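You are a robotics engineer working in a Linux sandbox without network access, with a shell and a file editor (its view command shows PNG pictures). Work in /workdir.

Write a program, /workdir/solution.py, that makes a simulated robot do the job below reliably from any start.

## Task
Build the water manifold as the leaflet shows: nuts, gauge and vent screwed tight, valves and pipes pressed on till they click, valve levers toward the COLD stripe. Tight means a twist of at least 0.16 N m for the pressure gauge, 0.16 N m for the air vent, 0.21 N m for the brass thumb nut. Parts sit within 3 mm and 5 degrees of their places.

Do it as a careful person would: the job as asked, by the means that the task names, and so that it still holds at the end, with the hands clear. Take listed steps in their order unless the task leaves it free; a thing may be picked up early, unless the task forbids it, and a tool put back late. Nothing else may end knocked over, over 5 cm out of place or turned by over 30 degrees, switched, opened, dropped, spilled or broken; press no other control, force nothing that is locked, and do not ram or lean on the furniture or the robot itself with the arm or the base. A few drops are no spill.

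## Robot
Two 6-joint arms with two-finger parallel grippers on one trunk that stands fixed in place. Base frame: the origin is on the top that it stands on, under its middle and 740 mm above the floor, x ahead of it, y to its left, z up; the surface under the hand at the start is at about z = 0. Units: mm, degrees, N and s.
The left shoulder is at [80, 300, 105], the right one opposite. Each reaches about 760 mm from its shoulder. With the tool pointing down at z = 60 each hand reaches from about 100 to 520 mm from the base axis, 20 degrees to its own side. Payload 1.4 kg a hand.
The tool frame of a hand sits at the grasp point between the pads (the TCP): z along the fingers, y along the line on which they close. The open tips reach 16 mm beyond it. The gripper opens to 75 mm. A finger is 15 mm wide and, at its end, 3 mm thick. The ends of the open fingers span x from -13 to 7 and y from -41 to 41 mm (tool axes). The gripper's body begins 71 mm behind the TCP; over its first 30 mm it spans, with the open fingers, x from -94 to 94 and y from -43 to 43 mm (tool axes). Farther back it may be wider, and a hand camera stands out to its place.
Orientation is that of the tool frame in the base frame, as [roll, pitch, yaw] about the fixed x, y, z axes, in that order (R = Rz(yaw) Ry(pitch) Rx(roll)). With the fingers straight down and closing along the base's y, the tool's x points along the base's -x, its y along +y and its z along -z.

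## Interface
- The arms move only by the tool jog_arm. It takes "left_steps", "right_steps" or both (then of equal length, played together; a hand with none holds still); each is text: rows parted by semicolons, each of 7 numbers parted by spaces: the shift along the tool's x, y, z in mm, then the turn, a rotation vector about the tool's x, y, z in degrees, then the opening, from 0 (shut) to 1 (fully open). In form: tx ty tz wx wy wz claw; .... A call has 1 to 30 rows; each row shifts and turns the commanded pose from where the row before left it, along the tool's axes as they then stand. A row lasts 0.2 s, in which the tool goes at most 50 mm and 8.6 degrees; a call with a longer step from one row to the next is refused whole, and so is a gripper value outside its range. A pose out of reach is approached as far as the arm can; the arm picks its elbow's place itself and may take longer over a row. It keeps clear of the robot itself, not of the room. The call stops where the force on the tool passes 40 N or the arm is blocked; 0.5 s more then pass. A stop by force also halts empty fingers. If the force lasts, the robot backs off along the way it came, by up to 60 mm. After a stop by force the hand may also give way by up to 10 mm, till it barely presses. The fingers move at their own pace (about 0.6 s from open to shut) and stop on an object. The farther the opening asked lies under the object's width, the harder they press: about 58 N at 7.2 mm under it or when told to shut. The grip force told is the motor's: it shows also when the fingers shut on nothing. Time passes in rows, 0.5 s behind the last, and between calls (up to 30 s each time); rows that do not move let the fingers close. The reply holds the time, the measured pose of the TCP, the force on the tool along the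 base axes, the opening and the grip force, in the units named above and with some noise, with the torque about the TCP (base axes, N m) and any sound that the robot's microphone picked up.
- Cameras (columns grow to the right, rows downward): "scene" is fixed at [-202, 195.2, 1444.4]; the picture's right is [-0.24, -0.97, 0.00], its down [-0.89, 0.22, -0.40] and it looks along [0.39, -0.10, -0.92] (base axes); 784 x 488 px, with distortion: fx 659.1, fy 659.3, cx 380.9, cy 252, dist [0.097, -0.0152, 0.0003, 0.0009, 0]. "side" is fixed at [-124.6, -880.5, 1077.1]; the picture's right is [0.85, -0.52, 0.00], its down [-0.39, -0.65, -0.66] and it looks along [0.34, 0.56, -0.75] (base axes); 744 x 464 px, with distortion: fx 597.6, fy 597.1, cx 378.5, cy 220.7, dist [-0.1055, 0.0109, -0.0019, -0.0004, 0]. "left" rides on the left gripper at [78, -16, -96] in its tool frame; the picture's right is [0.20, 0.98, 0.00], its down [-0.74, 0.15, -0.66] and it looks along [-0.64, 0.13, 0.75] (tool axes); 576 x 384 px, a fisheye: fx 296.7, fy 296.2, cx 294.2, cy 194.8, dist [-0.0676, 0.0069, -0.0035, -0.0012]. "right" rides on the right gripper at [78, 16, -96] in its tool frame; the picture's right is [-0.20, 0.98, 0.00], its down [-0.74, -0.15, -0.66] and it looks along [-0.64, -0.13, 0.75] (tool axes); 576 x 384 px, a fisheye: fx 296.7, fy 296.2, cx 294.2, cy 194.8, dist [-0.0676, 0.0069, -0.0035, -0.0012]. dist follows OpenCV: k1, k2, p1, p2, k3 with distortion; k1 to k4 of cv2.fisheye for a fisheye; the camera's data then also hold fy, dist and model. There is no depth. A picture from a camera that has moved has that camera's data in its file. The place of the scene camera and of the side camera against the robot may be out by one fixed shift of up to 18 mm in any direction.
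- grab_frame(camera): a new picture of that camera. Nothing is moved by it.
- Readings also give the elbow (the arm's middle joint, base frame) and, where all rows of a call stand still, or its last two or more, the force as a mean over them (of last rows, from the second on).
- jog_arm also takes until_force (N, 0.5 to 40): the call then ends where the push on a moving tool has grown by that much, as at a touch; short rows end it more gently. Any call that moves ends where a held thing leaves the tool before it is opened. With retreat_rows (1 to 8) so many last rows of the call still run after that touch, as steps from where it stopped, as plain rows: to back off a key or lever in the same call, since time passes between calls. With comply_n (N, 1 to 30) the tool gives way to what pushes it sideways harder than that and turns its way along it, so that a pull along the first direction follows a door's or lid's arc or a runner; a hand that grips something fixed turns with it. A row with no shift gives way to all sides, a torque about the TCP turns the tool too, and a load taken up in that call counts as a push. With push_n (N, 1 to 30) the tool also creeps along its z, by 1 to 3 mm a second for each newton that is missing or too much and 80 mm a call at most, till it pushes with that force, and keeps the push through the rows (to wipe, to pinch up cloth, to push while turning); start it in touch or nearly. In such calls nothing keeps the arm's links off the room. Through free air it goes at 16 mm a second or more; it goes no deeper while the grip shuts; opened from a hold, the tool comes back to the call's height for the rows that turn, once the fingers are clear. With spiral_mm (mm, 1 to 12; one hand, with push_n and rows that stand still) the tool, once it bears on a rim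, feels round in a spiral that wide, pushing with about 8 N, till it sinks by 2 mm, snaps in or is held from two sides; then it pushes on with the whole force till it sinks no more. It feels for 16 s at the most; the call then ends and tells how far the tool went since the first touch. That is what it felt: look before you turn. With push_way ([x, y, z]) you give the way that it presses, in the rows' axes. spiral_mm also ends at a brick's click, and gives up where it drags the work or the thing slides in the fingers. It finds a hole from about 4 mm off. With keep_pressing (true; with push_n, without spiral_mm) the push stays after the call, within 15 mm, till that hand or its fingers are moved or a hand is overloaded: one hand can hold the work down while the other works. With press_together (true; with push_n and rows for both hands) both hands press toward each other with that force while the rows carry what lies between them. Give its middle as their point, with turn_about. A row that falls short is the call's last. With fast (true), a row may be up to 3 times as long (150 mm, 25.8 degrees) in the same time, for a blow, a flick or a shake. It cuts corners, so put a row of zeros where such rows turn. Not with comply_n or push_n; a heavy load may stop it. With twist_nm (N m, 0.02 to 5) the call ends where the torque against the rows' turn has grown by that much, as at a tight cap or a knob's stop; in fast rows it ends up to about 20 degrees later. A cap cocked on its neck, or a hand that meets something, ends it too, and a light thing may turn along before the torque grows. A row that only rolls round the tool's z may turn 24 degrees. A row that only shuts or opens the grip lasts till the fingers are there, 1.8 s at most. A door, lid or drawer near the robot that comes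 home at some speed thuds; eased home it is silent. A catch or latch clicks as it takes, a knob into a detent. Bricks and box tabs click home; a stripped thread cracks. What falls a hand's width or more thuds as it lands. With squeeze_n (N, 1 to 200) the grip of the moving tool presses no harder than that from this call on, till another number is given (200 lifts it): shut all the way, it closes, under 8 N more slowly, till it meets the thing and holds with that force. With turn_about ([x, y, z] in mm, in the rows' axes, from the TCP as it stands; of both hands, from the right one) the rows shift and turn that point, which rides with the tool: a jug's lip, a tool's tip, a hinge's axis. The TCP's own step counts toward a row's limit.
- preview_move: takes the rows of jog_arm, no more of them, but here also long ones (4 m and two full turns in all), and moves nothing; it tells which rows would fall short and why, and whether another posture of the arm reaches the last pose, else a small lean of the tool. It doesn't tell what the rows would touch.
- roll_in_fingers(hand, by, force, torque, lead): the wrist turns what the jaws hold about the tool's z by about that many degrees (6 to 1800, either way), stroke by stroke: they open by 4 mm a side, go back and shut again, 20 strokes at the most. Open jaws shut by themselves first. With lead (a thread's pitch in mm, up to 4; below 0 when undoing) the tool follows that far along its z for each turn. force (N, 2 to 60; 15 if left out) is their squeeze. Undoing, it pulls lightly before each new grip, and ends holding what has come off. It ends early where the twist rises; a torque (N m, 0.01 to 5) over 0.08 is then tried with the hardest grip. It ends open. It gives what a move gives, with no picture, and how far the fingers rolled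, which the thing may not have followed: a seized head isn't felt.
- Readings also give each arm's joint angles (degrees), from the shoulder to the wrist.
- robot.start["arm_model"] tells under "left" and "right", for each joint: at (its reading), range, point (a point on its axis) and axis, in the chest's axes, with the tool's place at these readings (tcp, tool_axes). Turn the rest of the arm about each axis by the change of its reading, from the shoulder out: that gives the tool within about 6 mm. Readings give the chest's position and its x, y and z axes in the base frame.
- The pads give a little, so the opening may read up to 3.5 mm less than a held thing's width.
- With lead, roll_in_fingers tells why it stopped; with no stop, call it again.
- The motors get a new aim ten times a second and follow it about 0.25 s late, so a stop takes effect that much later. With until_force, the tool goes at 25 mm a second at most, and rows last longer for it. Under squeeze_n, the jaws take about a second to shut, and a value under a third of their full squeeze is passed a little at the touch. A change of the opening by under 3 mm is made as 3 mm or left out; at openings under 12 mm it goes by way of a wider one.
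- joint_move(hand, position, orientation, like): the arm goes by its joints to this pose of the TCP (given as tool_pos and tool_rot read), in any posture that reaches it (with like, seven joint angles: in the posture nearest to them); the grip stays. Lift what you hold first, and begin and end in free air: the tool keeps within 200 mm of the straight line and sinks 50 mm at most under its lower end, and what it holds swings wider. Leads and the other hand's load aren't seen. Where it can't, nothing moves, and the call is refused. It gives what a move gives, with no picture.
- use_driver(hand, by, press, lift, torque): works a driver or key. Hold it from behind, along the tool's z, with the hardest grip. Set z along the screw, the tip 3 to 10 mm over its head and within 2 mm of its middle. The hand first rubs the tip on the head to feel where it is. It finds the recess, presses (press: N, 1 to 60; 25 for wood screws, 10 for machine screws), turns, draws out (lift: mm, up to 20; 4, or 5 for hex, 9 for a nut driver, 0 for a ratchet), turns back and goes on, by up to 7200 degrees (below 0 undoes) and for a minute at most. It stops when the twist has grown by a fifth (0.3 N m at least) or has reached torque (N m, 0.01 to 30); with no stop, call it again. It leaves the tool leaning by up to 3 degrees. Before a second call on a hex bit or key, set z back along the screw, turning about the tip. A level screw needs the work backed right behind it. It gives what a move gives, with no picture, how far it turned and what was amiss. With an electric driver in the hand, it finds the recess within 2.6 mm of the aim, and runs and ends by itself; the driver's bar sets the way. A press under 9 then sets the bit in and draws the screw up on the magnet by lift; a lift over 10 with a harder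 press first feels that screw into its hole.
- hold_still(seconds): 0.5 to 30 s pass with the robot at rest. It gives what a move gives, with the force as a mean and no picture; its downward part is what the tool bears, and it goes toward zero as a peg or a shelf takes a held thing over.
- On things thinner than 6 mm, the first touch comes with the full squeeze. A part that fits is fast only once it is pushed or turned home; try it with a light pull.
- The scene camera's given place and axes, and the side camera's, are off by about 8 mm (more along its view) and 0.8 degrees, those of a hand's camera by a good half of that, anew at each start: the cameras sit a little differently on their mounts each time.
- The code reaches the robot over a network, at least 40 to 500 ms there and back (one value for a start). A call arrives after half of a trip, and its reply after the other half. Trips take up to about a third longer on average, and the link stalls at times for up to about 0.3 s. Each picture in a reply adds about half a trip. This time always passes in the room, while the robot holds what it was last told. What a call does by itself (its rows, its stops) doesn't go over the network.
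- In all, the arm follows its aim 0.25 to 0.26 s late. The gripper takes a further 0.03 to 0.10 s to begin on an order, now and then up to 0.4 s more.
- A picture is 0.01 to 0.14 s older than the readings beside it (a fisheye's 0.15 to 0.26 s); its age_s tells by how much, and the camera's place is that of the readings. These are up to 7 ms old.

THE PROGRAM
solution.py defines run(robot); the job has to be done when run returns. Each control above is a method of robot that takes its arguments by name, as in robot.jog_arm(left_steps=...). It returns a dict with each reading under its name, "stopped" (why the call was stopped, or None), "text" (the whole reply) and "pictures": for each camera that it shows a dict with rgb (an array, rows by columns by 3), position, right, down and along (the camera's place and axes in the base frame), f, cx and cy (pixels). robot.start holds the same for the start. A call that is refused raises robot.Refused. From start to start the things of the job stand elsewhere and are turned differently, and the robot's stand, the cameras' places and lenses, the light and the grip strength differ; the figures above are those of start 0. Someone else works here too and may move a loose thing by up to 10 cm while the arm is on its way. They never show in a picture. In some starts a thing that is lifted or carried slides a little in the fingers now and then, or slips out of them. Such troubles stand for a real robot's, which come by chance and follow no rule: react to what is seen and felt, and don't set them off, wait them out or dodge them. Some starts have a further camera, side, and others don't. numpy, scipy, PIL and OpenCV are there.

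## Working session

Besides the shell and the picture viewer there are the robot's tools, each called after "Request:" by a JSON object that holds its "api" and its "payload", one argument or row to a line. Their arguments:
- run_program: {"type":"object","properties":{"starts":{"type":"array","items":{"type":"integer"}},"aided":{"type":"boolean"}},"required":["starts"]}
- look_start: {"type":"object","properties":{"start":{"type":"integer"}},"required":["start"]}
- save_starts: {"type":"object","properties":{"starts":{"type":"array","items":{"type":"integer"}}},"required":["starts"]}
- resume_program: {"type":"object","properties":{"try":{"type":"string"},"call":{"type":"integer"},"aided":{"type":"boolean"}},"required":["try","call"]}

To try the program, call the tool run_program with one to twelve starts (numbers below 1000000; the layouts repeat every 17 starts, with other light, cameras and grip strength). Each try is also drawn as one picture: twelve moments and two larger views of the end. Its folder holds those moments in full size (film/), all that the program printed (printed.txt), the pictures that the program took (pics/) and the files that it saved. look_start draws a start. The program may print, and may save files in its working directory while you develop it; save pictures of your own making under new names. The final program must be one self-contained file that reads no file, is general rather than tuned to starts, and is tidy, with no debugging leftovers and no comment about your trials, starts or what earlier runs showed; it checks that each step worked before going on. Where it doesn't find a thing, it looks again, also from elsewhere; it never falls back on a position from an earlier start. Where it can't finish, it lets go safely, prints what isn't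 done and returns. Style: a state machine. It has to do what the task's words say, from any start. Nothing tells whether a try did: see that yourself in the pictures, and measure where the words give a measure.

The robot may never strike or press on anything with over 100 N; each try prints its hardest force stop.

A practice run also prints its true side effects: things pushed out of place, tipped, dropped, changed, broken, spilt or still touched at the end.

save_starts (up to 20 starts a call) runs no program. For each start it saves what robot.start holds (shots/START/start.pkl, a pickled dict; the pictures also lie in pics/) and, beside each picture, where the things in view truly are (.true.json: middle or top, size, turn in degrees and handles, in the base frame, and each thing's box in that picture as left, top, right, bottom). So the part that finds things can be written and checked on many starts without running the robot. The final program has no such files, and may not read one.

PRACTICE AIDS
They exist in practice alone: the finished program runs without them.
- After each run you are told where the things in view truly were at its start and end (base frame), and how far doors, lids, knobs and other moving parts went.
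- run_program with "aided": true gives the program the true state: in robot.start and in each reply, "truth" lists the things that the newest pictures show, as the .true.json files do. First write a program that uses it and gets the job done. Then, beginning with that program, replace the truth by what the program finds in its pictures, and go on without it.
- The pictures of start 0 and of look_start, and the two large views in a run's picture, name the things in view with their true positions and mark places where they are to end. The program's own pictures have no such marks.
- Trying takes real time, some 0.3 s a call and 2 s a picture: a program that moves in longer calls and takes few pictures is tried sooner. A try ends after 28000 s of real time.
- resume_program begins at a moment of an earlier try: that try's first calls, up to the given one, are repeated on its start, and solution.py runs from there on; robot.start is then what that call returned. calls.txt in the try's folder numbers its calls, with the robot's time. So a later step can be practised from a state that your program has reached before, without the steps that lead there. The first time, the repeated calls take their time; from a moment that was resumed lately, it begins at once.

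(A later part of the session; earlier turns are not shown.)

```bash
cd /workdir && cat src/10_skills.py src/11_joints.py
```

```text
# ------------------------------------------------------------------- moving, looking, gripping

SLIDES = np.array([twist([x, 0, z, 0, angle, 0])
                   for x, z, angle in grid(range(-9, 10, 3), range(-6, 16, 3), range(-24, 25, 6))])


@dataclass
class Hold:
    """A part between the fingers of a hand, with its pose in the tool's frame and how well it shows."""
    hand: Hand
    part: Part
    grasp: np.ndarray
    width: float
    score: float = 1.0
    span: float = 0.0

    @property
    def pose(self):
        return self.hand.tool @ self.grasp

    @property
    def empty(self):
        return self.hand.width < 0.5 * self.width

    def tool_for(self, pose):
        return pose @ inv(self.grasp)


class Crew:
    """Both hands at the bench. Only one is busy at a time, while the other waits high up."""

    def __init__(self, robot):
        self.robot, self.bench = robot, Bench()
        self.hands = [Hand(robot, name) for name in SIDE]
        self.busy, self.hold, self.floor = self.hands[0], None, 130.0
        self.chance, self.plate_confirmed = np.random.default_rng(0), False

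    def other(self, hand):
        return self.hands[hand is self.hands[0]]

    def terrain(self, hand, without=()):
        return Terrain(self.bench.heights(without), hand.arm, self.floor)

    def load(self, hand):
        return apply(self.hold.grasp, self.hold.part.kind.hull) if self.hold and self.hold.hand is hand else None

    def go(self, hand, q, opening=None):
        """Takes an arm to a posture by a free way, where its fingers are to have the given opening."""
        if q is not PARKED:
            self.park(self.other(hand))
            self.busy = hand
        terrain, load = self.terrain(hand), self.load(hand)
        if opening is not None and (terrain.admits(hand.q[None], opening, NEAR)[0] or opening < hand.opening):
            hand.opening = opening
        width = round(hand.width) if load is not None else hand.opening
        path = find_path(terrain, hand.q, q, width, load)
        if path is None:
            raise Setback(f"the {hand.name} arm has no free way")
        hand.follow(path, lambda postures: terrain.admits(postures, width, ROOMY, load))
        if opening is not None and hand.opening != opening:
            hand.set_opening(opening)

    def park(self, hand):
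        if np.abs(hand.q - PARKED).max() > 8:
            self.go(hand, PARKED)

    def go_above(self, hand, tool, opening=None):
        """Goes to just short of a pose that is to be reached with a run-up. Empty fingers open fully if they can."""
        q = hand.joints_for(tool, -1.0) - DOWNWARD * FRICTION_LEAD * RUN_UP[0]
        q = np.clip(q, LIMITS[:, 0] + 1.5, LIMITS[:, 1] - 1.5)
        if opening is not None and self.terrain(hand).admits(q[None], FULL_OPENING, NEAR)[0]:
            opening = FULL_OPENING
        self.go(hand, q, opening)

    def go_and_face(self, hands, target, distances, steepness, bearing=None):
        """Points the camera of the first of these hands that can at a target, and returns that hand."""
        heights = self.bench.heights()
        for distance, hand in itertools.product(distances, hands):
            q, steep = viewpoints(hand.arm, target, distance)
            load, terrain = self.load(hand), Terrain(heights, hand.arm, self.floor)
            ok = terrain.admits(q, FULL_OPENING, WIDE, load) & (margin(q) > 4) & (steep < 62)
            if ok.any():
                q, eyes = q[ok], (hand.arm.frames(q[ok])[-1] @ hand.mount)[:, :3, 3]
                sight = target + unit(eyes - target)[:, None] * np.arange(40, 160, 10)[:, None]
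                cost = (8 * np.abs(steep[ok] - steepness) + 0.1 * travel_cost(q, hand.q)
                        + 400 * (heights[cells(sight[..., :2])] > sight[..., 2]).any(1))
                if bearing is not None:
                    cost += 4 * np.abs(wrap(heading(target - eyes) - heading(target - shoulder(hand.side)) - bearing))
                self.go(hand, q[cost.argmin()], FULL_OPENING if load is None else None)
                return hand
        return None

    def go_exploring(self):
        """Takes a camera to where it sees most of what is of interest. Returns its hand, if there is any such."""
        chart, heights, best = self.bench.chart, self.bench.heights(), (1.2, None, None)
        interest = cv2.blur(chart.interest * (heights[::CHART_STEP, ::CHART_STEP] < 170), (4, 4))[::4, ::4]
        points, weights = CHART[::4, ::4][interest > 0.04], interest[interest > 0.04] ** 1.5
        for hand in self.hands if len(points) else ():
            q = np.vstack([self.chance.uniform([-110, -40, 30, 0, 30, -115], [110, 50, 140, 86, 150, 115], (2500, 6)),
                           viewpoints(hand.arm, points[weights.argmax()], 300)[0][::3]])
            q = q[Terrain(heights, hand.arm, self.floor).admits(q, FULL_OPENING, ROOMY)][-900:]
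            if len(q):
                gains = hand.coverage(q, points) @ weights
                gains /= 1 + travel_cost(q, hand.q) / 3000 + 0.5 * (hand is not self.busy)
                best = max(best, (gains.max(), hand, q[gains.argmax()]), key=lambda option: option[0])
        _, hand, q = best
        if hand is not None:
            chart.interest *= 1 - 0.5 * np.vstack([hand.coverage(q[None], row) for row in CHART])
            self.go(hand, q, FULL_OPENING)
        return hand

    def overview(self, picture):
        """The view of the fixed camera, in which the robot is left out."""
        view = View(picture, given_pose(picture), wood_tone([picture["rgb"]]))
        view.cover = [(STAND, np.eye(4))] + [body for hand in self.hands for body in arm_bodies(hand.side, hand.q)]
        return view

    def view_of(self, hand, picture, q, slack):
        view = hand.view_of(picture, q, slack)
        view.cover += [(STAND, np.eye(4)), *arm_bodies(-hand.side, PARKED)]
        return view

    def look(self, hand):
        """A new view from a hand's camera, in which a part that the hand holds has been found anew."""
        view = self.view_of(hand, hand.picture(), hand.q, hand.slack)
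        if self.load(hand) is not None:
            self.feel(view)
            view.cover.append((self.hold.part.kind.solids, self.hold.pose))
        return view

    def feel(self, view):
        """Measures how the held part sits between the fingers, where it may have slid."""
        hold, kind, tool = self.hold, self.hold.part.kind, self.hold.hand.tool
        if hold.empty:
            raise Setback(f"the {kind.name} has slipped out")
        others = self.bench.bodies()

        def fitted(pose):
            lever = np.eye(6)
            lever[:3, 3:] = np.radians(np.cross(np.eye(3), apply(inv(pose), tool[:3, 3])).T)
            prior = lever.T @ belief(pose, (2.0, 0.6, 2.0), (1.5, 2.0, 1.5), tool) @ lever
            return fit(view, kind.solids, pose, prior, others, (12, 7, 4, 2, 2))

        found = fitted(hold.pose)
        if found.score < min(hold.score - 0.08, 0.55):
            poses = tool @ SLIDES @ hold.grasp
            votes = Evidence(view).weigh(kind, poses)[0][:, 0]
            slid = max((fitted(pose) for pose in poses[np.argsort(-votes)[:9:3]]), key=lambda each: each.score)
            found = slid if slid.score > found.score + 0.08 else found
        hold.grasp, hold.score = inv(tool) @ found.pose, found.score

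    def take(self, hand, part, grip, terrain):
        """From just above a part, goes down, shuts the fingers on it and lifts it."""
        kind, width = part.kind, part.kind.widths[grip]
        planned = part.pose @ kind.grips[grip]
        tool, above = shift(z=-part.sunk) @ planned, hovering(hand.arm, planned, top_of(kind, part.pose))
        hand.opening = widest_opening(terrain, planned, width)
        hand.settle(above, 2.0, 2)
        blocked = hand.glide(tool) or hand.tool[2, 3] - tool[2, 3] > 5
        off = untwist(inv(hand.tool) @ tool) * [1, 0, 1, 0, 1, 0]
        if not blocked:
            hand.set_opening(0)
        if blocked or not -5 < hand.width - width < 4:
            part.quality = 0.0
            self.withdraw(hand, widest_opening(terrain, planned, max(width, hand.width * (not blocked))), above)
            raise Setback(f"the fingers did not get hold of the {kind.name}")
        self.bench.loose.remove(part)
        self.hold = Hold(hand, part, twist(off) @ inv(kind.grips[grip]), hand.width)
        hand.carry(kind.weight, apply(self.hold.grasp, kind.middle))
        clear = lifted(tool, draw_of(part)) if part.hole else above
        part.hole = None
        if hand.glide(clear, 12, rest=True):
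            raise Setback(f"the {kind.name} does not come up")

    def withdraw(self, hand, opening, above):
        """Opens the fingers gently and lifts them clear."""
        hand.relax()
        hand.set_opening(opening)
        hand.carry(0.0, np.zeros(3))
        hand.glide(above, 10, rest=True)

    def release(self, without=()):
        """Lets go of the held part where it is."""
        hand, kind, width, pose = self.hold.hand, self.hold.part.kind, self.hold.width, self.hold.pose
        self.hold = None
        opening = widest_opening(self.terrain(hand, without), lifted(hand.tool, GRIP_SLACK), width)
        self.withdraw(hand, opening, hovering(hand.arm, hand.tool, top_of(kind, pose)))

    def let_go(self):
        """Lowers a part that is still held onto whatever is under it, and opens the fingers."""
        if self.hold is not None:
            hand, points = self.hold.hand, apply(self.hold.pose, self.hold.part.kind.hull)
            fall = (points[:, 2] - self.bench.heights()[cells(points[:, :2])]).min()
            hand.glide(shift(z=-max(fall, 0)) @ hand.tool, 10)
            self.release()

    def set_down(self, pose, rest):
        """Takes the held part to a pose on the table, after a look that the place is free, and lets go."""
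        hold, hand, part = self.hold, self.hold.hand, self.hold.part
        self.go_above(hand, leaned(hand.arm, lifted(hold.tool_for(pose), 12)))
        self.bench.absorb(self.look(hand), 260)
        if grown(self.bench.heights(), 8)[cells(apply(pose, part.kind.hull)[:, :2])].max() > 1:
            raise Setback(f"the place for the {part.kind.name} is not free")
        hand.settle(lifted(hold.tool_for(pose), 7), 3.0, 1)
        hand.glide(lifted(hold.tool_for(pose), -1.5), 4)
        stays = np.allclose(pose, rest)
        part.move(shift(*(hold.pose - pose)[:2, 3]) @ rest, SURE if stays else 0.0)
        self.bench.loose.append(part)
        self.release([part])


# ------------------------------------------------------------------------- making the joints

OFFSETS = grid(*[np.arange(-6, 6.1, 0.5)] * 2)
PRESSES, THUMB_PRESSES = (22.0, 29.0, 36.0), (26.0, 34.0, 50.0)
LONGEST_STROKE, TIGHTENING = 205.0, 2.2


class Groping:
    """Where a hole may lie about the place at which it was seen, given where a part has not gone in."""

    def __init__(self, play, sight):
        along = OFFSETS @ unit(sight[:2])
        spread = (along / 1.5) ** 2 + (norm(OFFSETS) ** 2 - along ** 2) / 1.1 ** 2
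        self.play, self.chances = play, (1 + spread / 4) ** -3.0

    def best(self):
        return OFFSETS[(sigmoid((self.play - norm(OFFSETS[:, None] - OFFSETS)) / 0.45) @ self.chances).argmax()]

    def missed(self, offset):
        self.chances *= 1 - 0.85 * sigmoid((self.play - norm(OFFSETS - offset)) / 0.35)


class Fitter(Crew):
    """A crew that can bring parts onto their seats and make them fast."""

    def sight_seat(self, view, step):
        """A step's seat as a close view has it, which is what counts for the hand that took the view."""
        bench = self.bench
        found = fit(view, bench.assembly([step]), bench.plate, belief(bench.plate, (3, 3, 1.5), (0.3, 0.3, 0.8)),
                    [part.body for part in bench.loose], (12, 7, 4, 2, 2))
        if found.score < 0.36:
            if not self.plate_confirmed:
                raise Astray("the plate is not where it was")
            return bench.plate @ step.seat
        bench.plate = levelled(bench.plate @ twist(0.4 * untwist(inv(bench.plate) @ found.pose)))
        if step.carrier is None:
            return found.pose @ step.seat
        kind, carrier = step.carrier.kind, found.pose @ step.carrier.seat
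        prior = belief(carrier, (0.5, 0.5, 0.15), (0.1, 0.1, 2.0 if kind.radius < 50 else 0.15))
        rest = [(bench.assembly([step, step.carrier]), found.pose)]
        refined = fit(view, kind.solids, carrier, prior, rest, (5, 3, 2))
        return (refined.pose if refined.score > 0.4 else carrier) @ inv(step.carrier.seat) @ step.seat

    def see_placed(self, step):
        """What the busy hand's camera makes of a placed part."""
        view = self.look(self.busy)
        pose = self.sight_seat(view, step) @ shift(z=step.rise)
        prior = belief(pose, (1.5, 1.5, 3.0), (1.0, 1.0, 4.0))
        found = fit(view, step.kind.solids, pose, prior, self.bench.bodies([step]), (8, 5, 3, 2))
        return Sighting(Evidence(view), step.kind, found), untwist(inv(pose) @ found.pose)

    def foot(self, seat):
        """Where the held part's foot is, from its seat along the world's axes."""
        return (self.hold.pose - seat)[:3, 3]

    def peck(self, joint, seat, groping):
        """Tries once to lower the held part onto its seat. Returns the seat as felt, or None."""
        hand, offset = self.hold.hand, groping.best()
        tool = shift(*offset) @ self.hold.tool_for(seat)
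        hand.settle(shift(z=joint.entry + 3) @ tool, 1.2, 2)
        hand.glide(shift(z=joint.probe) @ tool, 3.5)
        foot = self.foot(seat)
        groping.missed(foot[:2])
        if foot[2] < joint.caught:
            return shift(*foot[:2]) @ seat
        self.back_off(joint, tool)
        return None

    def back_off(self, joint, tool):
        self.hold.hand.glide(leaned(self.hold.hand.arm, shift(z=joint.entry + 8) @ tool), 6)

    def lay(self, step, seat):
        """Lowers a part that is in its guides all the way. Tells whether it stays on its seat."""
        self.hold.hand.glide(shift(z=-2) @ self.hold.tool_for(seat), 5)
        step.fast = self.foot(seat)[2] < 8
        return step.fast

    def bear_down(self, hand, point, forces, slipped):
        """Presses harder and harder at a point of the tool until something clicks, and tells whether it did."""
        clicks, last = hand.clicks, 4.0
        for force in forces:
            stopped = hand.exert(-UP * np.linspace(last, force, 5)[1:, None], point)
            last = force
            if stopped or hand.clicks > clicks or slipped():
                break
        if not stopped:
            hand.exert(-UP * np.linspace(last, 0, 3)[1:, None], point)
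        return hand.clicks > clicks

    def press(self, step, seat):
        """Presses the held part home."""
        hand, clicks = self.hold.hand, self.hold.hand.clicks
        hand.glide(shift(z=1) @ self.hold.tool_for(seat), 4)
        point = apply(self.hold.grasp, step.kind.middle * UP)
        step.fast = hand.clicks > clicks or self.bear_down(hand, point, PRESSES, lambda: self.foot(seat)[2] < -6)
        return True

    def face_thread(self, step):
        """Turns the held part's frame to where the longest first stroke begins."""
        hold, seat = self.hold, self.bench.plate @ step.seat @ shift(z=step.rise)
        start, span = longest_arc(self.terrain(hold.hand), seat, inv(hold.grasp), hold.width,
                                  top_of(step.kind, seat), step.joint.entry + 6 - step.rise)
        hold.grasp, hold.span = hold.grasp @ turn("z", -start), np.clip(span, 10, LONGEST_STROKE)

    def screw_on(self, step, seat):
        """Gives the held part its first turn, and tells by a light pull whether the thread has taken it."""
        hold, hand = self.hold, self.hold.hand
        turns = np.linspace(0, hold.span, int(hold.span / 8) + 2)
        hand.sweep(hold.tool_for(shift(z=step.rise) @ seat @ turn("z", -turns)), 3.0)
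        before = hand.tool
        if hold.span > 140:
            hand.glide(leaned(hand.arm, shift(z=6.5) @ before), 3)
            if hand.tool[2, 3] - before[2, 3] > 3.8:
                hand.glide(leaned(hand.arm, shift(z=step.joint.entry + 8 - step.rise) @ before), 6)
                raise Setback(f"the thread has not taken the {step.kind.name}")
        step.turned = hold.span
        return True

    def face_step(self, hand, step, above, opening):
        """Goes above a placed part with empty fingers, and returns its seat as seen from there."""
        self.go_above(hand, above, opening)
        seat = self.sight_seat(self.look(hand), step)
        hand.opening = opening
        return seat

    def thumb(self, step):
        """Presses a placed part home from above, with the tips of the shut fingers."""
        yaw, tilt = grid(range(0, 360, 15), (0, 8, 16, 24, 32)).T
        holds = shift(z=step.kind.top) @ turn("z", yaw) @ turn("y", 180 - tilt) @ shift(*-FINGERTIP)
        tools = self.bench.plate @ step.seat @ holds
        costs = np.array([pose_costs(self.terrain(hand, [step]), tools, 0.0, 0.0, step.joint.entry + 4)
                          + tilt / 6 + 3 * (hand is not self.busy) for hand in self.hands])
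        if costs.min() >= NEVER:
            raise Setback(f"no finger gets onto the {step.kind.name}")
        k, best = np.unravel_index(costs.argmin(), costs.shape)
        hand, lift = self.hands[k], shift(z=step.joint.entry + 4)
        tool = self.face_step(hand, step, lift @ tools[best], 0) @ holds[best]
        hand.settle(lift @ tool, 1.5, 2)
        clicks = hand.clicks
        hand.glide(tool, 4)
        step.fast = hand.clicks > clicks or self.bear_down(hand, FINGERTIP, THUMB_PRESSES, lambda: False)
        hand.glide(lift @ tool, 8, rest=True)
        hand.set_opening(opening_for(30, WIDE_GAP))

    def best_strokes(self, step):
        """The hand and the hold that turn a placed part the farthest at a stroke, and that arc."""
        kind, options = step.kind, []
        seat = self.bench.plate @ step.seat @ shift(z=GRIP_SLACK)
        for hand in self.hands:
            terrain = self.terrain(hand, [step])
            for hold, width in zip(kind.grips, kind.widths):
                if tilt_of(hold) < 21:
                    start, span = longest_arc(terrain, seat, hold, width, top_of(kind, seat) + step.rise, step.rise)
                    span = min(span, LONGEST_STROKE)
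                    merit = span - 3 * tilt_of(hold) + 10 * (hand is self.busy)
                    options += [(merit, hand, turn("z", start) @ hold, width, span)] * bool(span >= 30)
        if not options:
            raise Setback(f"no hand can turn the {kind.name}")
        return max(options, key=lambda option: option[0])[1:]

    def screw_down(self, step):
        """Runs a placed part down its thread, stroke by stroke, and tightens it."""
        hand, hold, width, span = self.best_strokes(step)
        terrain, angles = self.terrain(hand, [step]), np.linspace(0, span, int(span / 8) + 2)

        def tools(seat, turns):
            return shift(z=step.rise) @ seat @ turn("z", -turns) @ hold

        def above(tool):
            return hovering(hand.arm, tool, top_of(step.kind, seat) + step.rise)

        seat = self.bench.plate @ step.seat
        opening = min(widest_opening(terrain, lifted(tool, GRIP_SLACK), width) for tool in tools(seat, angles))
        seat = seen = self.face_step(hand, step, above(tools(seat, 0.0)), opening)
        hand.settle(above(tools(seat, 0.0)), 1.8, 2)
        try:
            hand.glide(tools(seat, 0.0))
            for _ in range(int(360 * (step.joint.turns + 3) / span) + 2):
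                hand.opening, begun = 0, 0.0
                if step.turned > 360 * (step.joint.turns - 0.5):
                    begun = self.tighten(hand, step, seat[:3, 3], width, span)
                    if step.fast:
                        break
                stopped = hand.sweep(tools(seat, np.r_[begun, angles[angles > begun + 2], span]), 2.0,
                                     squeeze_n=410 / width)
                if abs(hand.width - width) > 5:
                    raise Setback(f"the {step.kind.name} is not between the fingers")
                reached = np.clip(wrap(heading(tools(seat, span / 2)[:3, 1]) - heading(hand.tool[:3, 1])) + span / 2,
                                  10, span)
                step.turned += reached - begun
                drift = (hand.tool @ inv(hold) - seat)[:2, 3] * (not stopped)
                seat = shift(*np.clip((seat - seen)[:2, 3] + 0.35 * drift, -4, 4)) @ seen
                hand.opening = opening
                hand.sweep(tools(seat, np.r_[np.linspace(reached, 6, int(reached / 15) + 2), 2, 0]), fast=True)
        finally:
            self.withdraw(hand, opening, above(hand.tool))

    def tighten(self, hand, step, centre, width, span):
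        """Twists with the hardest grip, by small steps, until the part stays or proves to run freely."""
        hand.set_opening(0)
        torque, total, firm = TIGHTENING * step.joint.torque, 0.0, 0
        for _ in range(14 * (abs(hand.width - width) < 5)):
            gave, left = hand.wring(centre, torque)
            total, firm = total + max(gave, 0.0), firm + 1 if left > 0.72 * torque else 0
            step.fast = firm >= 3
            if step.fast or total > span - 10 or total > 4 and left < 0.25 * torque:
                break
        step.turned += total
        return total
```

```bash
cd /workdir && cat src/12_machine.py src/05_terrain.py
```

```text
# ------------------------------------------------------------------------- the state machine

MOST_SETBACKS, MOST_ROBOT_SECONDS, MOST_REAL_SECONDS = 16, 4300.0, 25000.0
KNOWN_FLOOR = 48.0


class State(enum.Enum):
    RISE = "take the hands up and chart the table with the fixed camera"
    SURVEY = "find the plate"
    CALIBRATE = "look at the plate from all round, to learn where the arms and cameras truly are"
    CHOOSE = "choose the next step of the leaflet and a part for it"
    SEARCH = "look where missing parts may lie"
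    INSPECT = "look closely at the chosen part"
    PICK = "take the chosen part"
    CARRY = "take the held part toward its seat, or to a stop on the table for another grip"
    ENTER = "bring the held part onto its seat"
    CHECK = "see that the part is on its seat"
    FASTEN = "screw or press a placed part home"
    RELOCATE = "find the plate again"
    RECOVER = "take stock after a setback"
    FINISH = "put down what is held, take the hands away and tell what is not done"
    END = "nothing more to do"


class Job:
    """Each state is run by the method of its name, which returns the next state."""

    def __init__(self, robot):
        self.robot, self.crew, self.began = robot, Fitter(robot), time.monotonic()
        self.bench = self.crew.bench
        self.troubles = (Setback, robot.Refused, ValueError, IndexError, cv2.error)
        self.step = self.part = self.route = self.groping = self.attempt = self.calibration = None
        self.overviews, self.shots, self.inspected = [], [], set()
        self.shown_plate = None
        self.setbacks = self.searches = self.picks = self.misses = 0

    def run(self):
        state = State.RISE
        while state is not State.END:
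            try:
                state = getattr(self, state.name.lower())()
            except self.troubles as trouble:
                print(f"Setback in state {state.name}: {trouble}")
                self.setbacks += 1
                state = State.RELOCATE if isinstance(trouble, Astray) else State.RECOVER
            if state is not State.END and self.exhausted():
                state = State.FINISH

    def exhausted(self):
        return (self.setbacks > MOST_SETBACKS or time.monotonic() - self.began > MOST_REAL_SECONDS
                or self.crew.busy.reply["time_s"] > MOST_ROBOT_SECONDS)

    def nearest_hands(self, place):
        return sorted(self.crew.hands,
                      key=lambda hand: norm(place - shoulder(hand.side)) - 60 * (hand is self.crew.busy))

    def rise(self):
        crew = self.crew
        self.overviews = [crew.overview(self.robot.start["pictures"]["scene"])]
        for hand in crew.hands:
            hand.follow([hand.q, raised(hand.q, 35), PARKED], lambda postures: True)
        self.overviews.append(crew.overview(self.robot.grab_frame(camera="scene")["pictures"]["scene"]))
        for view in self.overviews:
            self.bench.chart.note(view, [], 5.0)
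        self.bench.plate = self.shown_plate = spot_plate(self.overviews)
        return State.CHOOSE

    def survey(self):
        hand = self.crew.go_exploring()
        if hand is None:
            return self.search_anew()
        view = self.crew.look(hand)
        self.bench.chart.note(view, [])
        self.bench.plate = spot_plate([view])
        return State.CHOOSE

    def calibrate(self):
        crew, bench, centre = self.crew, self.bench, self.bench.plate[:3, 3]
        hand, *later = [hand for hand in self.nearest_hands(centre) if not hand.calibrated]
        shots, good = [], 0
        for bearing in np.arange(-90, 151, 60) + 25 * self.setbacks:
            if crew.go_and_face([hand], centre, (260, 340, 450), 25, bearing):
                shots.append((hand, hand.picture(), hand.q, hand.slack))
        hand.find_mount([shot[1] for shot in shots])
        if later:
            bench.plate = spot_plate(crew.view_of(*shot) for shot in shots[::2])
            if bench.plate is None:
                raise Setback("the plate is not where it seemed to be")
            self.calibration = Calibration(crew.hands, bench.plate)
        for shot in shots:
            view = crew.view_of(*shot)
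            found = fit_plate(view, PLATE.solids, self.calibration.plate)
            good += found.score > 0.66 and self.calibration.update(hand, *shot[2:], view, found)
        if good < 2 and self.setbacks < 2:
            raise Setback(f"the {hand.name} camera does not make out the plate")
        bench.plate, hand.calibrated = self.calibration.plate, True
        self.shots += shots
        if not later:
            self.chart_anew()
        return State.CHOOSE

    def chart_anew(self):
        """Goes through all pictures so far again, now that it is known from where they were taken."""
        bench = self.bench
        bench.chart = Chart()
        for view in self.overviews:
            if self.shown_plate is not None and gap(self.shown_plate, bench.plate)[0] < 60:
                view.pose = shift(*(bench.plate - self.shown_plate)[:3, 3]) @ view.pose
            bench.chart.note(view, bench.built(), 5.0)
        for shot in self.shots:
            bench.absorb(self.crew.view_of(*shot), 520)
        self.overviews, self.shots, self.setbacks = [], [], 0

    def choose(self):
        bench, todo = self.bench, [step for step in self.bench.steps if not step.done]
        if bench.plate is None:
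            return State.SURVEY
        if not all(hand.calibrated for hand in self.crew.hands):
            return State.CALIBRATE
        if not todo:
            return State.FINISH
        step = min(todo, key=lambda step: (step.panel, not step.placed, step.failures // 3,
                                           step.kind is VENT, -norm((bench.plate @ step.seat)[:2, 3])))
        self.step, self.picks = step, self.picks * (step is self.step)
        if step.placed:
            return State.CHECK if step.fast else State.FASTEN
        self.part = min(bench.parts(step.kind), default=None, key=lambda part: (
            part.failures // 2, not bench.on_plate(part), shoulder_range(part.centre) - 200 * part.quality))
        if self.crew.floor > KNOWN_FLOOR and any(bench.lacking(other.kind, SURE) > 0 for other in todo):
            return State.SEARCH
        self.crew.floor = KNOWN_FLOOR
        return State.SEARCH if bench.lacking(step.kind) > 0 else self.fetch()

    def fetch(self):
        part = self.part
        return State.PICK if part.quality >= SURE and part.kind.radius < 100 and not part.failures else State.INSPECT

    def search(self):
        bench, hand = self.bench, self.crew.go_exploring()
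        if hand is not None:
            bench.absorb(self.crew.look(hand), 560)
            return State.CHOOSE
        self.crew.floor = KNOWN_FLOOR
        if self.part is not None and (self.part.quality > 0 or not self.part.failures):
            return self.fetch()
        self.part = next((part for part in bench.loose if part not in self.inspected and part.failures < 2
                          and (part.quality < SURE or bench.lacking(part.kind) < 0)), None)
        return self.search_anew() if self.part is None else State.INSPECT

    def search_anew(self):
        self.searches += 1
        self.bench.chart.interest = 1.0 * in_workspace(CHART)
        return State.CHOOSE if self.searches < 4 else State.FINISH

    def inspect(self):
        crew, bench, part = self.crew, self.bench, self.part
        size = 60 * (part.kind.radius > 100 or part.hole is not None)
        hand = crew.go_and_face(self.nearest_hands(part.centre), part.centre, size + np.array([200, 250, 320, 400]),
                                15 + 12 * (part.failures % 2), 110 * part.failures if part.failures else None)
        if hand is not None and part in bench.absorb(crew.look(hand), 470):
            self.inspected.add(part)
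            return State.PICK if part.kind is self.step.kind else State.CHOOSE
        if part not in bench.loose:
            return State.CHOOSE
        if part.failures % 3 == 2 and not part.hole:
            bench.lose(part)
        raise Setback(f"the {part.kind.name} is not made out")

    def pick(self):
        crew, bench, part, kind = self.crew, self.bench, self.part, self.part.kind
        self.picks += 1
        if self.picks % 7 == 0:
            raise Setback(f"the {kind.name} gets no nearer to its seat")
        self.route = Route(bench, crew.hands, part, self.step, bold=part.failures > 3)
        choice = self.route.pick(crew.busy)
        if choice is None:
            if part in self.inspected:
                raise Setback(f"there is no way to grip the {kind.name}")
            return State.INSPECT
        hand, symmetry, grip = choice
        planned = part.pose @ symmetry @ kind.grips[grip]
        self.attempt = hand, planned
        crew.go_above(hand, hovering(hand.arm, planned, top_of(kind, part.pose)),
                      widest_opening(self.route.terrains[hand], planned, kind.widths[grip]))
        seen = part in bench.absorb(crew.look(hand), 240)
        if part not in bench.loose:
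            return State.CHOOSE
        if not seen and part not in self.inspected:
            return State.INSPECT
        part.turn_by(min(kind.symmetries, key=lambda S: gap(part.pose @ S @ kind.grips[grip], planned)[1]))
        tool = part.pose @ kind.grips[grip]
        terrain = crew.terrain(hand, self.route.ignored())
        if max(gap(tool, planned)) > 16 or pose_costs(
                terrain, lifted(tool, 1.0)[None], kind.widths[grip] - 3, 0.0, draw_of(part) - 3)[0] >= NEVER:
            self.inspected.add(part)
            return State.PICK
        self.inspected.discard(part)
        crew.take(hand, part, grip, terrain)
        self.groping, self.attempt, self.misses = None, None, 0
        return State.CARRY

    def carry(self):
        crew, hold, step = self.crew, self.crew.hold, self.step
        crew.look(hold.hand)
        unclear = hold.score < 0.3 and self.picks < 3
        stop, symmetry = self.route.put(hold.hand, hold.grasp, hold.width, self.misses < 3 and not unclear)
        hold.grasp = hold.grasp @ inv(symmetry)
        if stop is None:
            return State.ENTER
        self.attempt = hold.hand, hold.tool_for(stop[0])
        crew.set_down(*stop)
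        self.attempt = None
        return State.PICK if hold.part.quality >= SURE and not unclear else State.INSPECT

    def enter(self):
        crew, hold, step, joint = self.crew, self.crew.hold, self.step, self.step.joint
        self.misses += 1
        if joint.way == "screw":
            crew.face_thread(step)
        before, tool = hold.grasp, hold.tool_for(self.bench.plate @ step.seat)
        crew.go_above(hold.hand, leaned(hold.hand.arm, shift(z=joint.entry + 6) @ tool))
        view = crew.look(hold.hand)
        seat, (slid, swung) = crew.sight_seat(view, step), gap(before, hold.grasp)
        if slid > 4 or swung > 6:
            self.groping = None
            return State.CARRY
        if self.groping is None or slid > 1.5:
            self.groping = Groping(joint.play, seat[:3, 3] - view.eye)
        for _ in range(4):
            felt = crew.peck(joint, seat, self.groping)
            if felt is not None:
                if {"lay": crew.lay, "press": crew.press, "screw": crew.screw_on}[joint.way](step, felt):
                    step.placed = True
                    crew.release([step])
                    return State.CHECK
                crew.back_off(joint, hold.tool_for(felt))
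        raise Setback(f"the {step.kind.name} does not go onto its seat")

    def check(self):
        bench, step = self.bench, self.step
        sighting, _ = self.crew.see_placed(step)
        if sighting.refuted:
            step.placed, step.fast, step.turned, step.fastenings, self.part = False, False, 0.0, 0, None
            bench.drop(step.kind, sighting.centre)
            raise Setback(f"the {step.kind.name} is not on its seat")
        if not step.fast:
            return State.FASTEN
        return self.tick_off()

    def fasten(self):
        step = self.step
        step.fastenings += 1
        if step.fastenings > 3:
            return self.tick_off()
        (self.crew.screw_down if step.joint.way == "screw" else self.crew.thumb)(step)
        return State.CHECK

    def tick_off(self):
        bench, step = self.bench, self.step
        step.done, self.crew.plate_confirmed, self.part, bench.mishaps = True, False, None, []
        self.setbacks = self.searches = self.picks = 0
        if all(other.placed for other in bench.steps if other.kind is step.kind):
            for surplus in bench.parts(step.kind):
                bench.lose(surplus)
        return State.CHOOSE

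    def relocate(self):
        crew, bench, centre = self.crew, self.bench, self.bench.plate[:3, 3]
        hands = [crew.hold.hand] if crew.hold else self.nearest_hands(centre)
        hand = crew.go_and_face(hands, centre, (360, 430, 500), 25, 70 * (self.setbacks - 1))
        if hand is None:
            raise Setback("no camera gets a view of the plate")
        view = crew.look(hand)
        found = max((fit_plate(view, bench.assembly(), T) for T in (bench.plate, spot_plate([view])) if T is not None),
                    key=lambda each: each.score)
        if found.score < 0.42:
            raise Astray("the plate is not made out")
        bench.plate, crew.plate_confirmed = levelled(found.pose), True
        return State.RECOVER

    def recover(self):
        crew, bench, hold = self.crew, self.bench, self.crew.hold
        for failed in (self.step, self.part):
            if failed is not None:
                failed.failures += 1
        bench.mishaps += [self.attempt] * (self.attempt is not None)
        self.attempt = None
        if hold is not None:
            hold.hand.play([hold.hand.aim], rest=True)
            if not hold.empty:
                self.route = Route(bench, crew.hands, hold.part, self.step)
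                return State.CARRY
            bench.drop(hold.part.kind, hold.pose[:3, 3])
            crew.hold = None
            hold.hand.carry(0.0, np.zeros(3))
        if crew.busy.opening == 0:
            crew.busy.relax()
            crew.busy.set_opening(opening_for(crew.busy.width, 15))
        return State.CHOOSE

    def finish(self):
        crew = self.crew
        for action in (self.put_away, crew.let_go, *(functools.partial(crew.park, hand) for hand in crew.hands)):
            try:
                action()
            except self.troubles as trouble:
                print(f"Setback while clearing up: {trouble}")
        undone = [step for step in self.bench.steps if not step.fast]
        for step in undone:
            print(f"Not done: the {step.kind.name} of panel {step.panel} is not {'fast' if step.placed else 'fitted'}.")
        if not undone:
            print("The manifold is built.")
        return State.END

    def put_away(self):
        hold = self.crew.hold
        if hold is not None and not hold.empty:
            stop, symmetry = self.route.put(hold.hand, hold.grasp, hold.width, seat_allowed=False)
            hold.grasp = hold.grasp @ inv(symmetry)
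            self.crew.set_down(*stop)


def run(robot):
    Job(robot).run()


# ------------------------------------------------------------------- obstacles and free paths

CELL = 2.5
CORNER = np.array([-250.0, -1100.0])
MAP_SHAPE = (440, 840)
TALL = 2000.0
TIGHT, NEAR, WIDE, ROOMY = range(4)
MARGINS = (2.5, 7.5, 15.0, 45.0)
HEADROOM = (1.5, 1.5, 10.0, 35.0)
PARKED = np.array([0.0, -35.0, 95.0, -15.0, 90.0, 0.0])
BODY_POINTS = np.vstack([
    grid((-96, -74), (-42, -21, 0, 21, 42), (-51,)), grid((-50, -27, -4), (-42, -21, 0, 21, 42), (-62,)),
    grid((-96, -4), (-42, 0, 42), (-80, -102)), ring(32, -125, 8, (-44, 0)), ring(32, -160, 8, (-44, 0)),
    grid((15, 35, 55), (-12, 12), (-94,)), grid((72, 95), (-30, -10, 10, 30), (-88, -122))])


def cells(xy):
    """Row and column of places in the maps."""
    index = ((xy - CORNER) / CELL + 0.5).astype(np.int32)
    return (np.clip(index[..., 0], 0, MAP_SHAPE[0] - 1), np.clip(index[..., 1], 0, MAP_SHAPE[1] - 1))


def map_places():
    return np.moveaxis(np.indices(MAP_SHAPE), 0, -1) * CELL + CORNER


def grown(heights, by):
    square, cross = np.ones((3, 3), np.uint8), cv2.getStructuringElement(cv2.MORPH_CROSS, (3, 3))
    for k in range(round(by / CELL)):
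        heights = cv2.dilate(heights, square if k % 2 else cross)
    return heights


def height_map(bodies):
    pieces = [apply(T, piece) for solids, T in bodies for solid in solids for piece in solid.pieces]
    heights = np.zeros(MAP_SHAPE, np.float32)
    for P in sorted(pieces, key=lambda P: P[:, 2].max()):
        corners = ((P[:, 1::-1] - CORNER[::-1]) / CELL).round().astype(np.int32)
        cv2.fillConvexPoly(heights, cv2.convexHull(corners), max(float(P[:, 2].max()), 0.0))
    return heights


@functools.cache
def finger_points(opening):
    """Points all over both fingers, close enough together that no part fits between them."""
    points = []
    for s in (-1, 1):
        corners = finger_corners(opening, s)
        for a, b, count in zip(corners, corners[1:], (1, 2, 1, 2, 2)):
            for section in np.linspace(a, b, count, endpoint=False):
                front, edge, back, _ = section
                steps = int(norm(edge - back) / 13) + 2
                points += [front, *np.linspace(edge, back, steps)]
        points += list(np.linspace(*corners[-1, 1:3], 5))
    return np.array(points)


class Terrain:
    """How high everything stands that one arm has to keep clear of.

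    Long ways are to stay above the floor, for what has not been seen or has been moved since.
    """

    def __init__(self, heights, arm, floor):
        self.arm, self.maps = arm, []
        heights = heights.copy()
        self.add_column(heights, shoulder(-arm.side), 65)
        self.add_column(heights, (-15, 0), 55)
        self.links = grown(heights, MARGINS[ROOMY])
        self.add_column(heights, shoulder(arm.side), 55, 380.0)
        for before, now in itertools.pairwise((0,) + MARGINS[:ROOMY]):
            heights = grown(heights, now - before)
            self.maps.append(heights)
        self.maps[WIDE:] = np.maximum(heights, floor), np.maximum(self.links, floor)

    @staticmethod
    def add_column(heights, place, radius, top=TALL):
        row, column = cells(np.asarray(place, float)[:2])
        cv2.circle(heights, (int(column), int(row)), round(radius / CELL), top, -1)

    def clear(self, points, level):
        floor = self.maps[level][cells(points[..., :2])] + HEADROOM[level]
        return (points[..., 2] >= floor).all(-1)

    def admits(self, q, opening, level, load=None):
        """Which of many postures leave room for the arm, its fingers and the points it carries."""
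        ok = margin(q) > 1.0
        frames = self.arm.frames(q[ok])
        elbow, wrist, roll, tool = frames[2], frames[3], frames[5], frames[6] @ self.arm.tip
        links = np.concatenate([apply(elbow, [(0, 0, 0), (-60, 0, 80), (-60, 0, 160)]),
                                apply(wrist, [(0, 0, 0)]), apply(roll, [(0, 0, 0)])], -2)
        free = self.clear(links, ROOMY) & self.clear(apply(tool, BODY_POINTS), max(level, NEAR))
        points = finger_points(opening) if load is None else np.vstack([finger_points(opening), load])
        free[free] = self.clear(apply(tool[free], points), level)
        ok[ok] = free
        return ok


def raised(q, by, drawn_in=0.0):
    """The posture with the shoulder leaned back, which lifts the hand."""
    lifted = q + np.array([0, -by - drawn_in, drawn_in, 0, 0, 0])
    return np.clip(lifted, LIMITS[:, 0] + 3, LIMITS[:, 1] - 3) if by or drawn_in else q


JOINT_SWEEP = np.array([8.0, 8.0, 7.0, 4.5, 3.5, 3.0])


def travel_cost(a, b):
    return norm((a - b) * JOINT_SWEEP)


def close_set(waypoints):
    return np.vstack([np.linspace(a, b, int(travel_cost(a, b) / 6) + 3)
                      for a, b in itertools.pairwise(waypoints)])


def ways_up(side, q):
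    """Postures above a given one: straight up where the arm can, else leaning out or drawn back."""
    tool = forward(side, q)
    across = np.cross(UP, unit((tool[:3, 3] - shoulder(side)) * [1, 1, 0]))
    found = [q]
    for height in (25, 50, 85, 130, 190):
        options = inverse(side, np.array([shift(z=height) @ turned_about(tool[:3, 3], -lean * across) @ tool
                                          for lean in (0, 5, 10, 18, 30)]))
        found += list(options[margin(options) > 2][:1])
    return found + [raised(q, *lift) for lift in ((8, 0), (18, 0), (32, 0), (48, 0), (12, 20), (25, 35))]


def find_path(terrain, start, goal, opening, load=None, may_escape=True):
    """Joint waypoints from start to goal, or None. Margins narrow only close to both ends."""
    for zones in (((70, 1e9, WIDE), (35, 70, NEAR), (12, 35, TIGHT)),
                  ((170, 1e9, WIDE), (80, 170, NEAR), (25, 80, TIGHT))):
        path = search_path(terrain, start, goal, opening, load, zones)
        if path is not None:
            return path
    above = ways_up(terrain.arm.side, start)[2]
    if may_escape and not terrain.admits(start[None], opening, WIDE, load)[0]:
        path = find_path(terrain, above, goal, opening, load, False)
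    return path and [start, *path]


def search_path(terrain, start, goal, opening, load, zones):
    known = {}

    def free(a, b):
        key = (a.tobytes(), b.tobytes())
        if key not in known:
            q = np.linspace(a, b, int(travel_cost(a, b) / 12) + 2)
            away = np.minimum(travel_cost(q, start), travel_cost(q, goal))
            known[key] = all(terrain.admits(q[(away > low) & (away <= high)], opening, level, load).all()
                             for low, high, level in zones)
        return known[key]

    def cost(path):
        return sum(travel_cost(a, b) for a, b in itertools.pairwise(path))

    exits = [q for q in ways_up(terrain.arm.side, start) if free(start, q)]
    entries = [q for q in ways_up(terrain.arm.side, goal) if free(q, goal)]
    for path in sorted(([start, a, b, goal] for a in exits for b in entries), key=cost):
        if free(path[1], path[2]):
            return path
    chance = np.random.default_rng(len(known))
    stops = np.clip(raised((start + goal) / 2, 25) + chance.normal(0, 1, (400, 6)) * [30, 25, 30, 30, 30, 60],
                    LIMITS[:, 0] + 3, LIMITS[:, 1] - 3)
    stops = stops[terrain.admits(stops, opening, WIDE, load)]
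    for stop in sorted(stops, key=lambda q: cost([start, q, goal]))[:60]:
        before = next((a for a in exits if free(a, stop)), None)
        after = None if before is None else next((b for b in entries if free(stop, b)), None)
        if after is not None:
            return [start, before, stop, after, goal]
    return None
```

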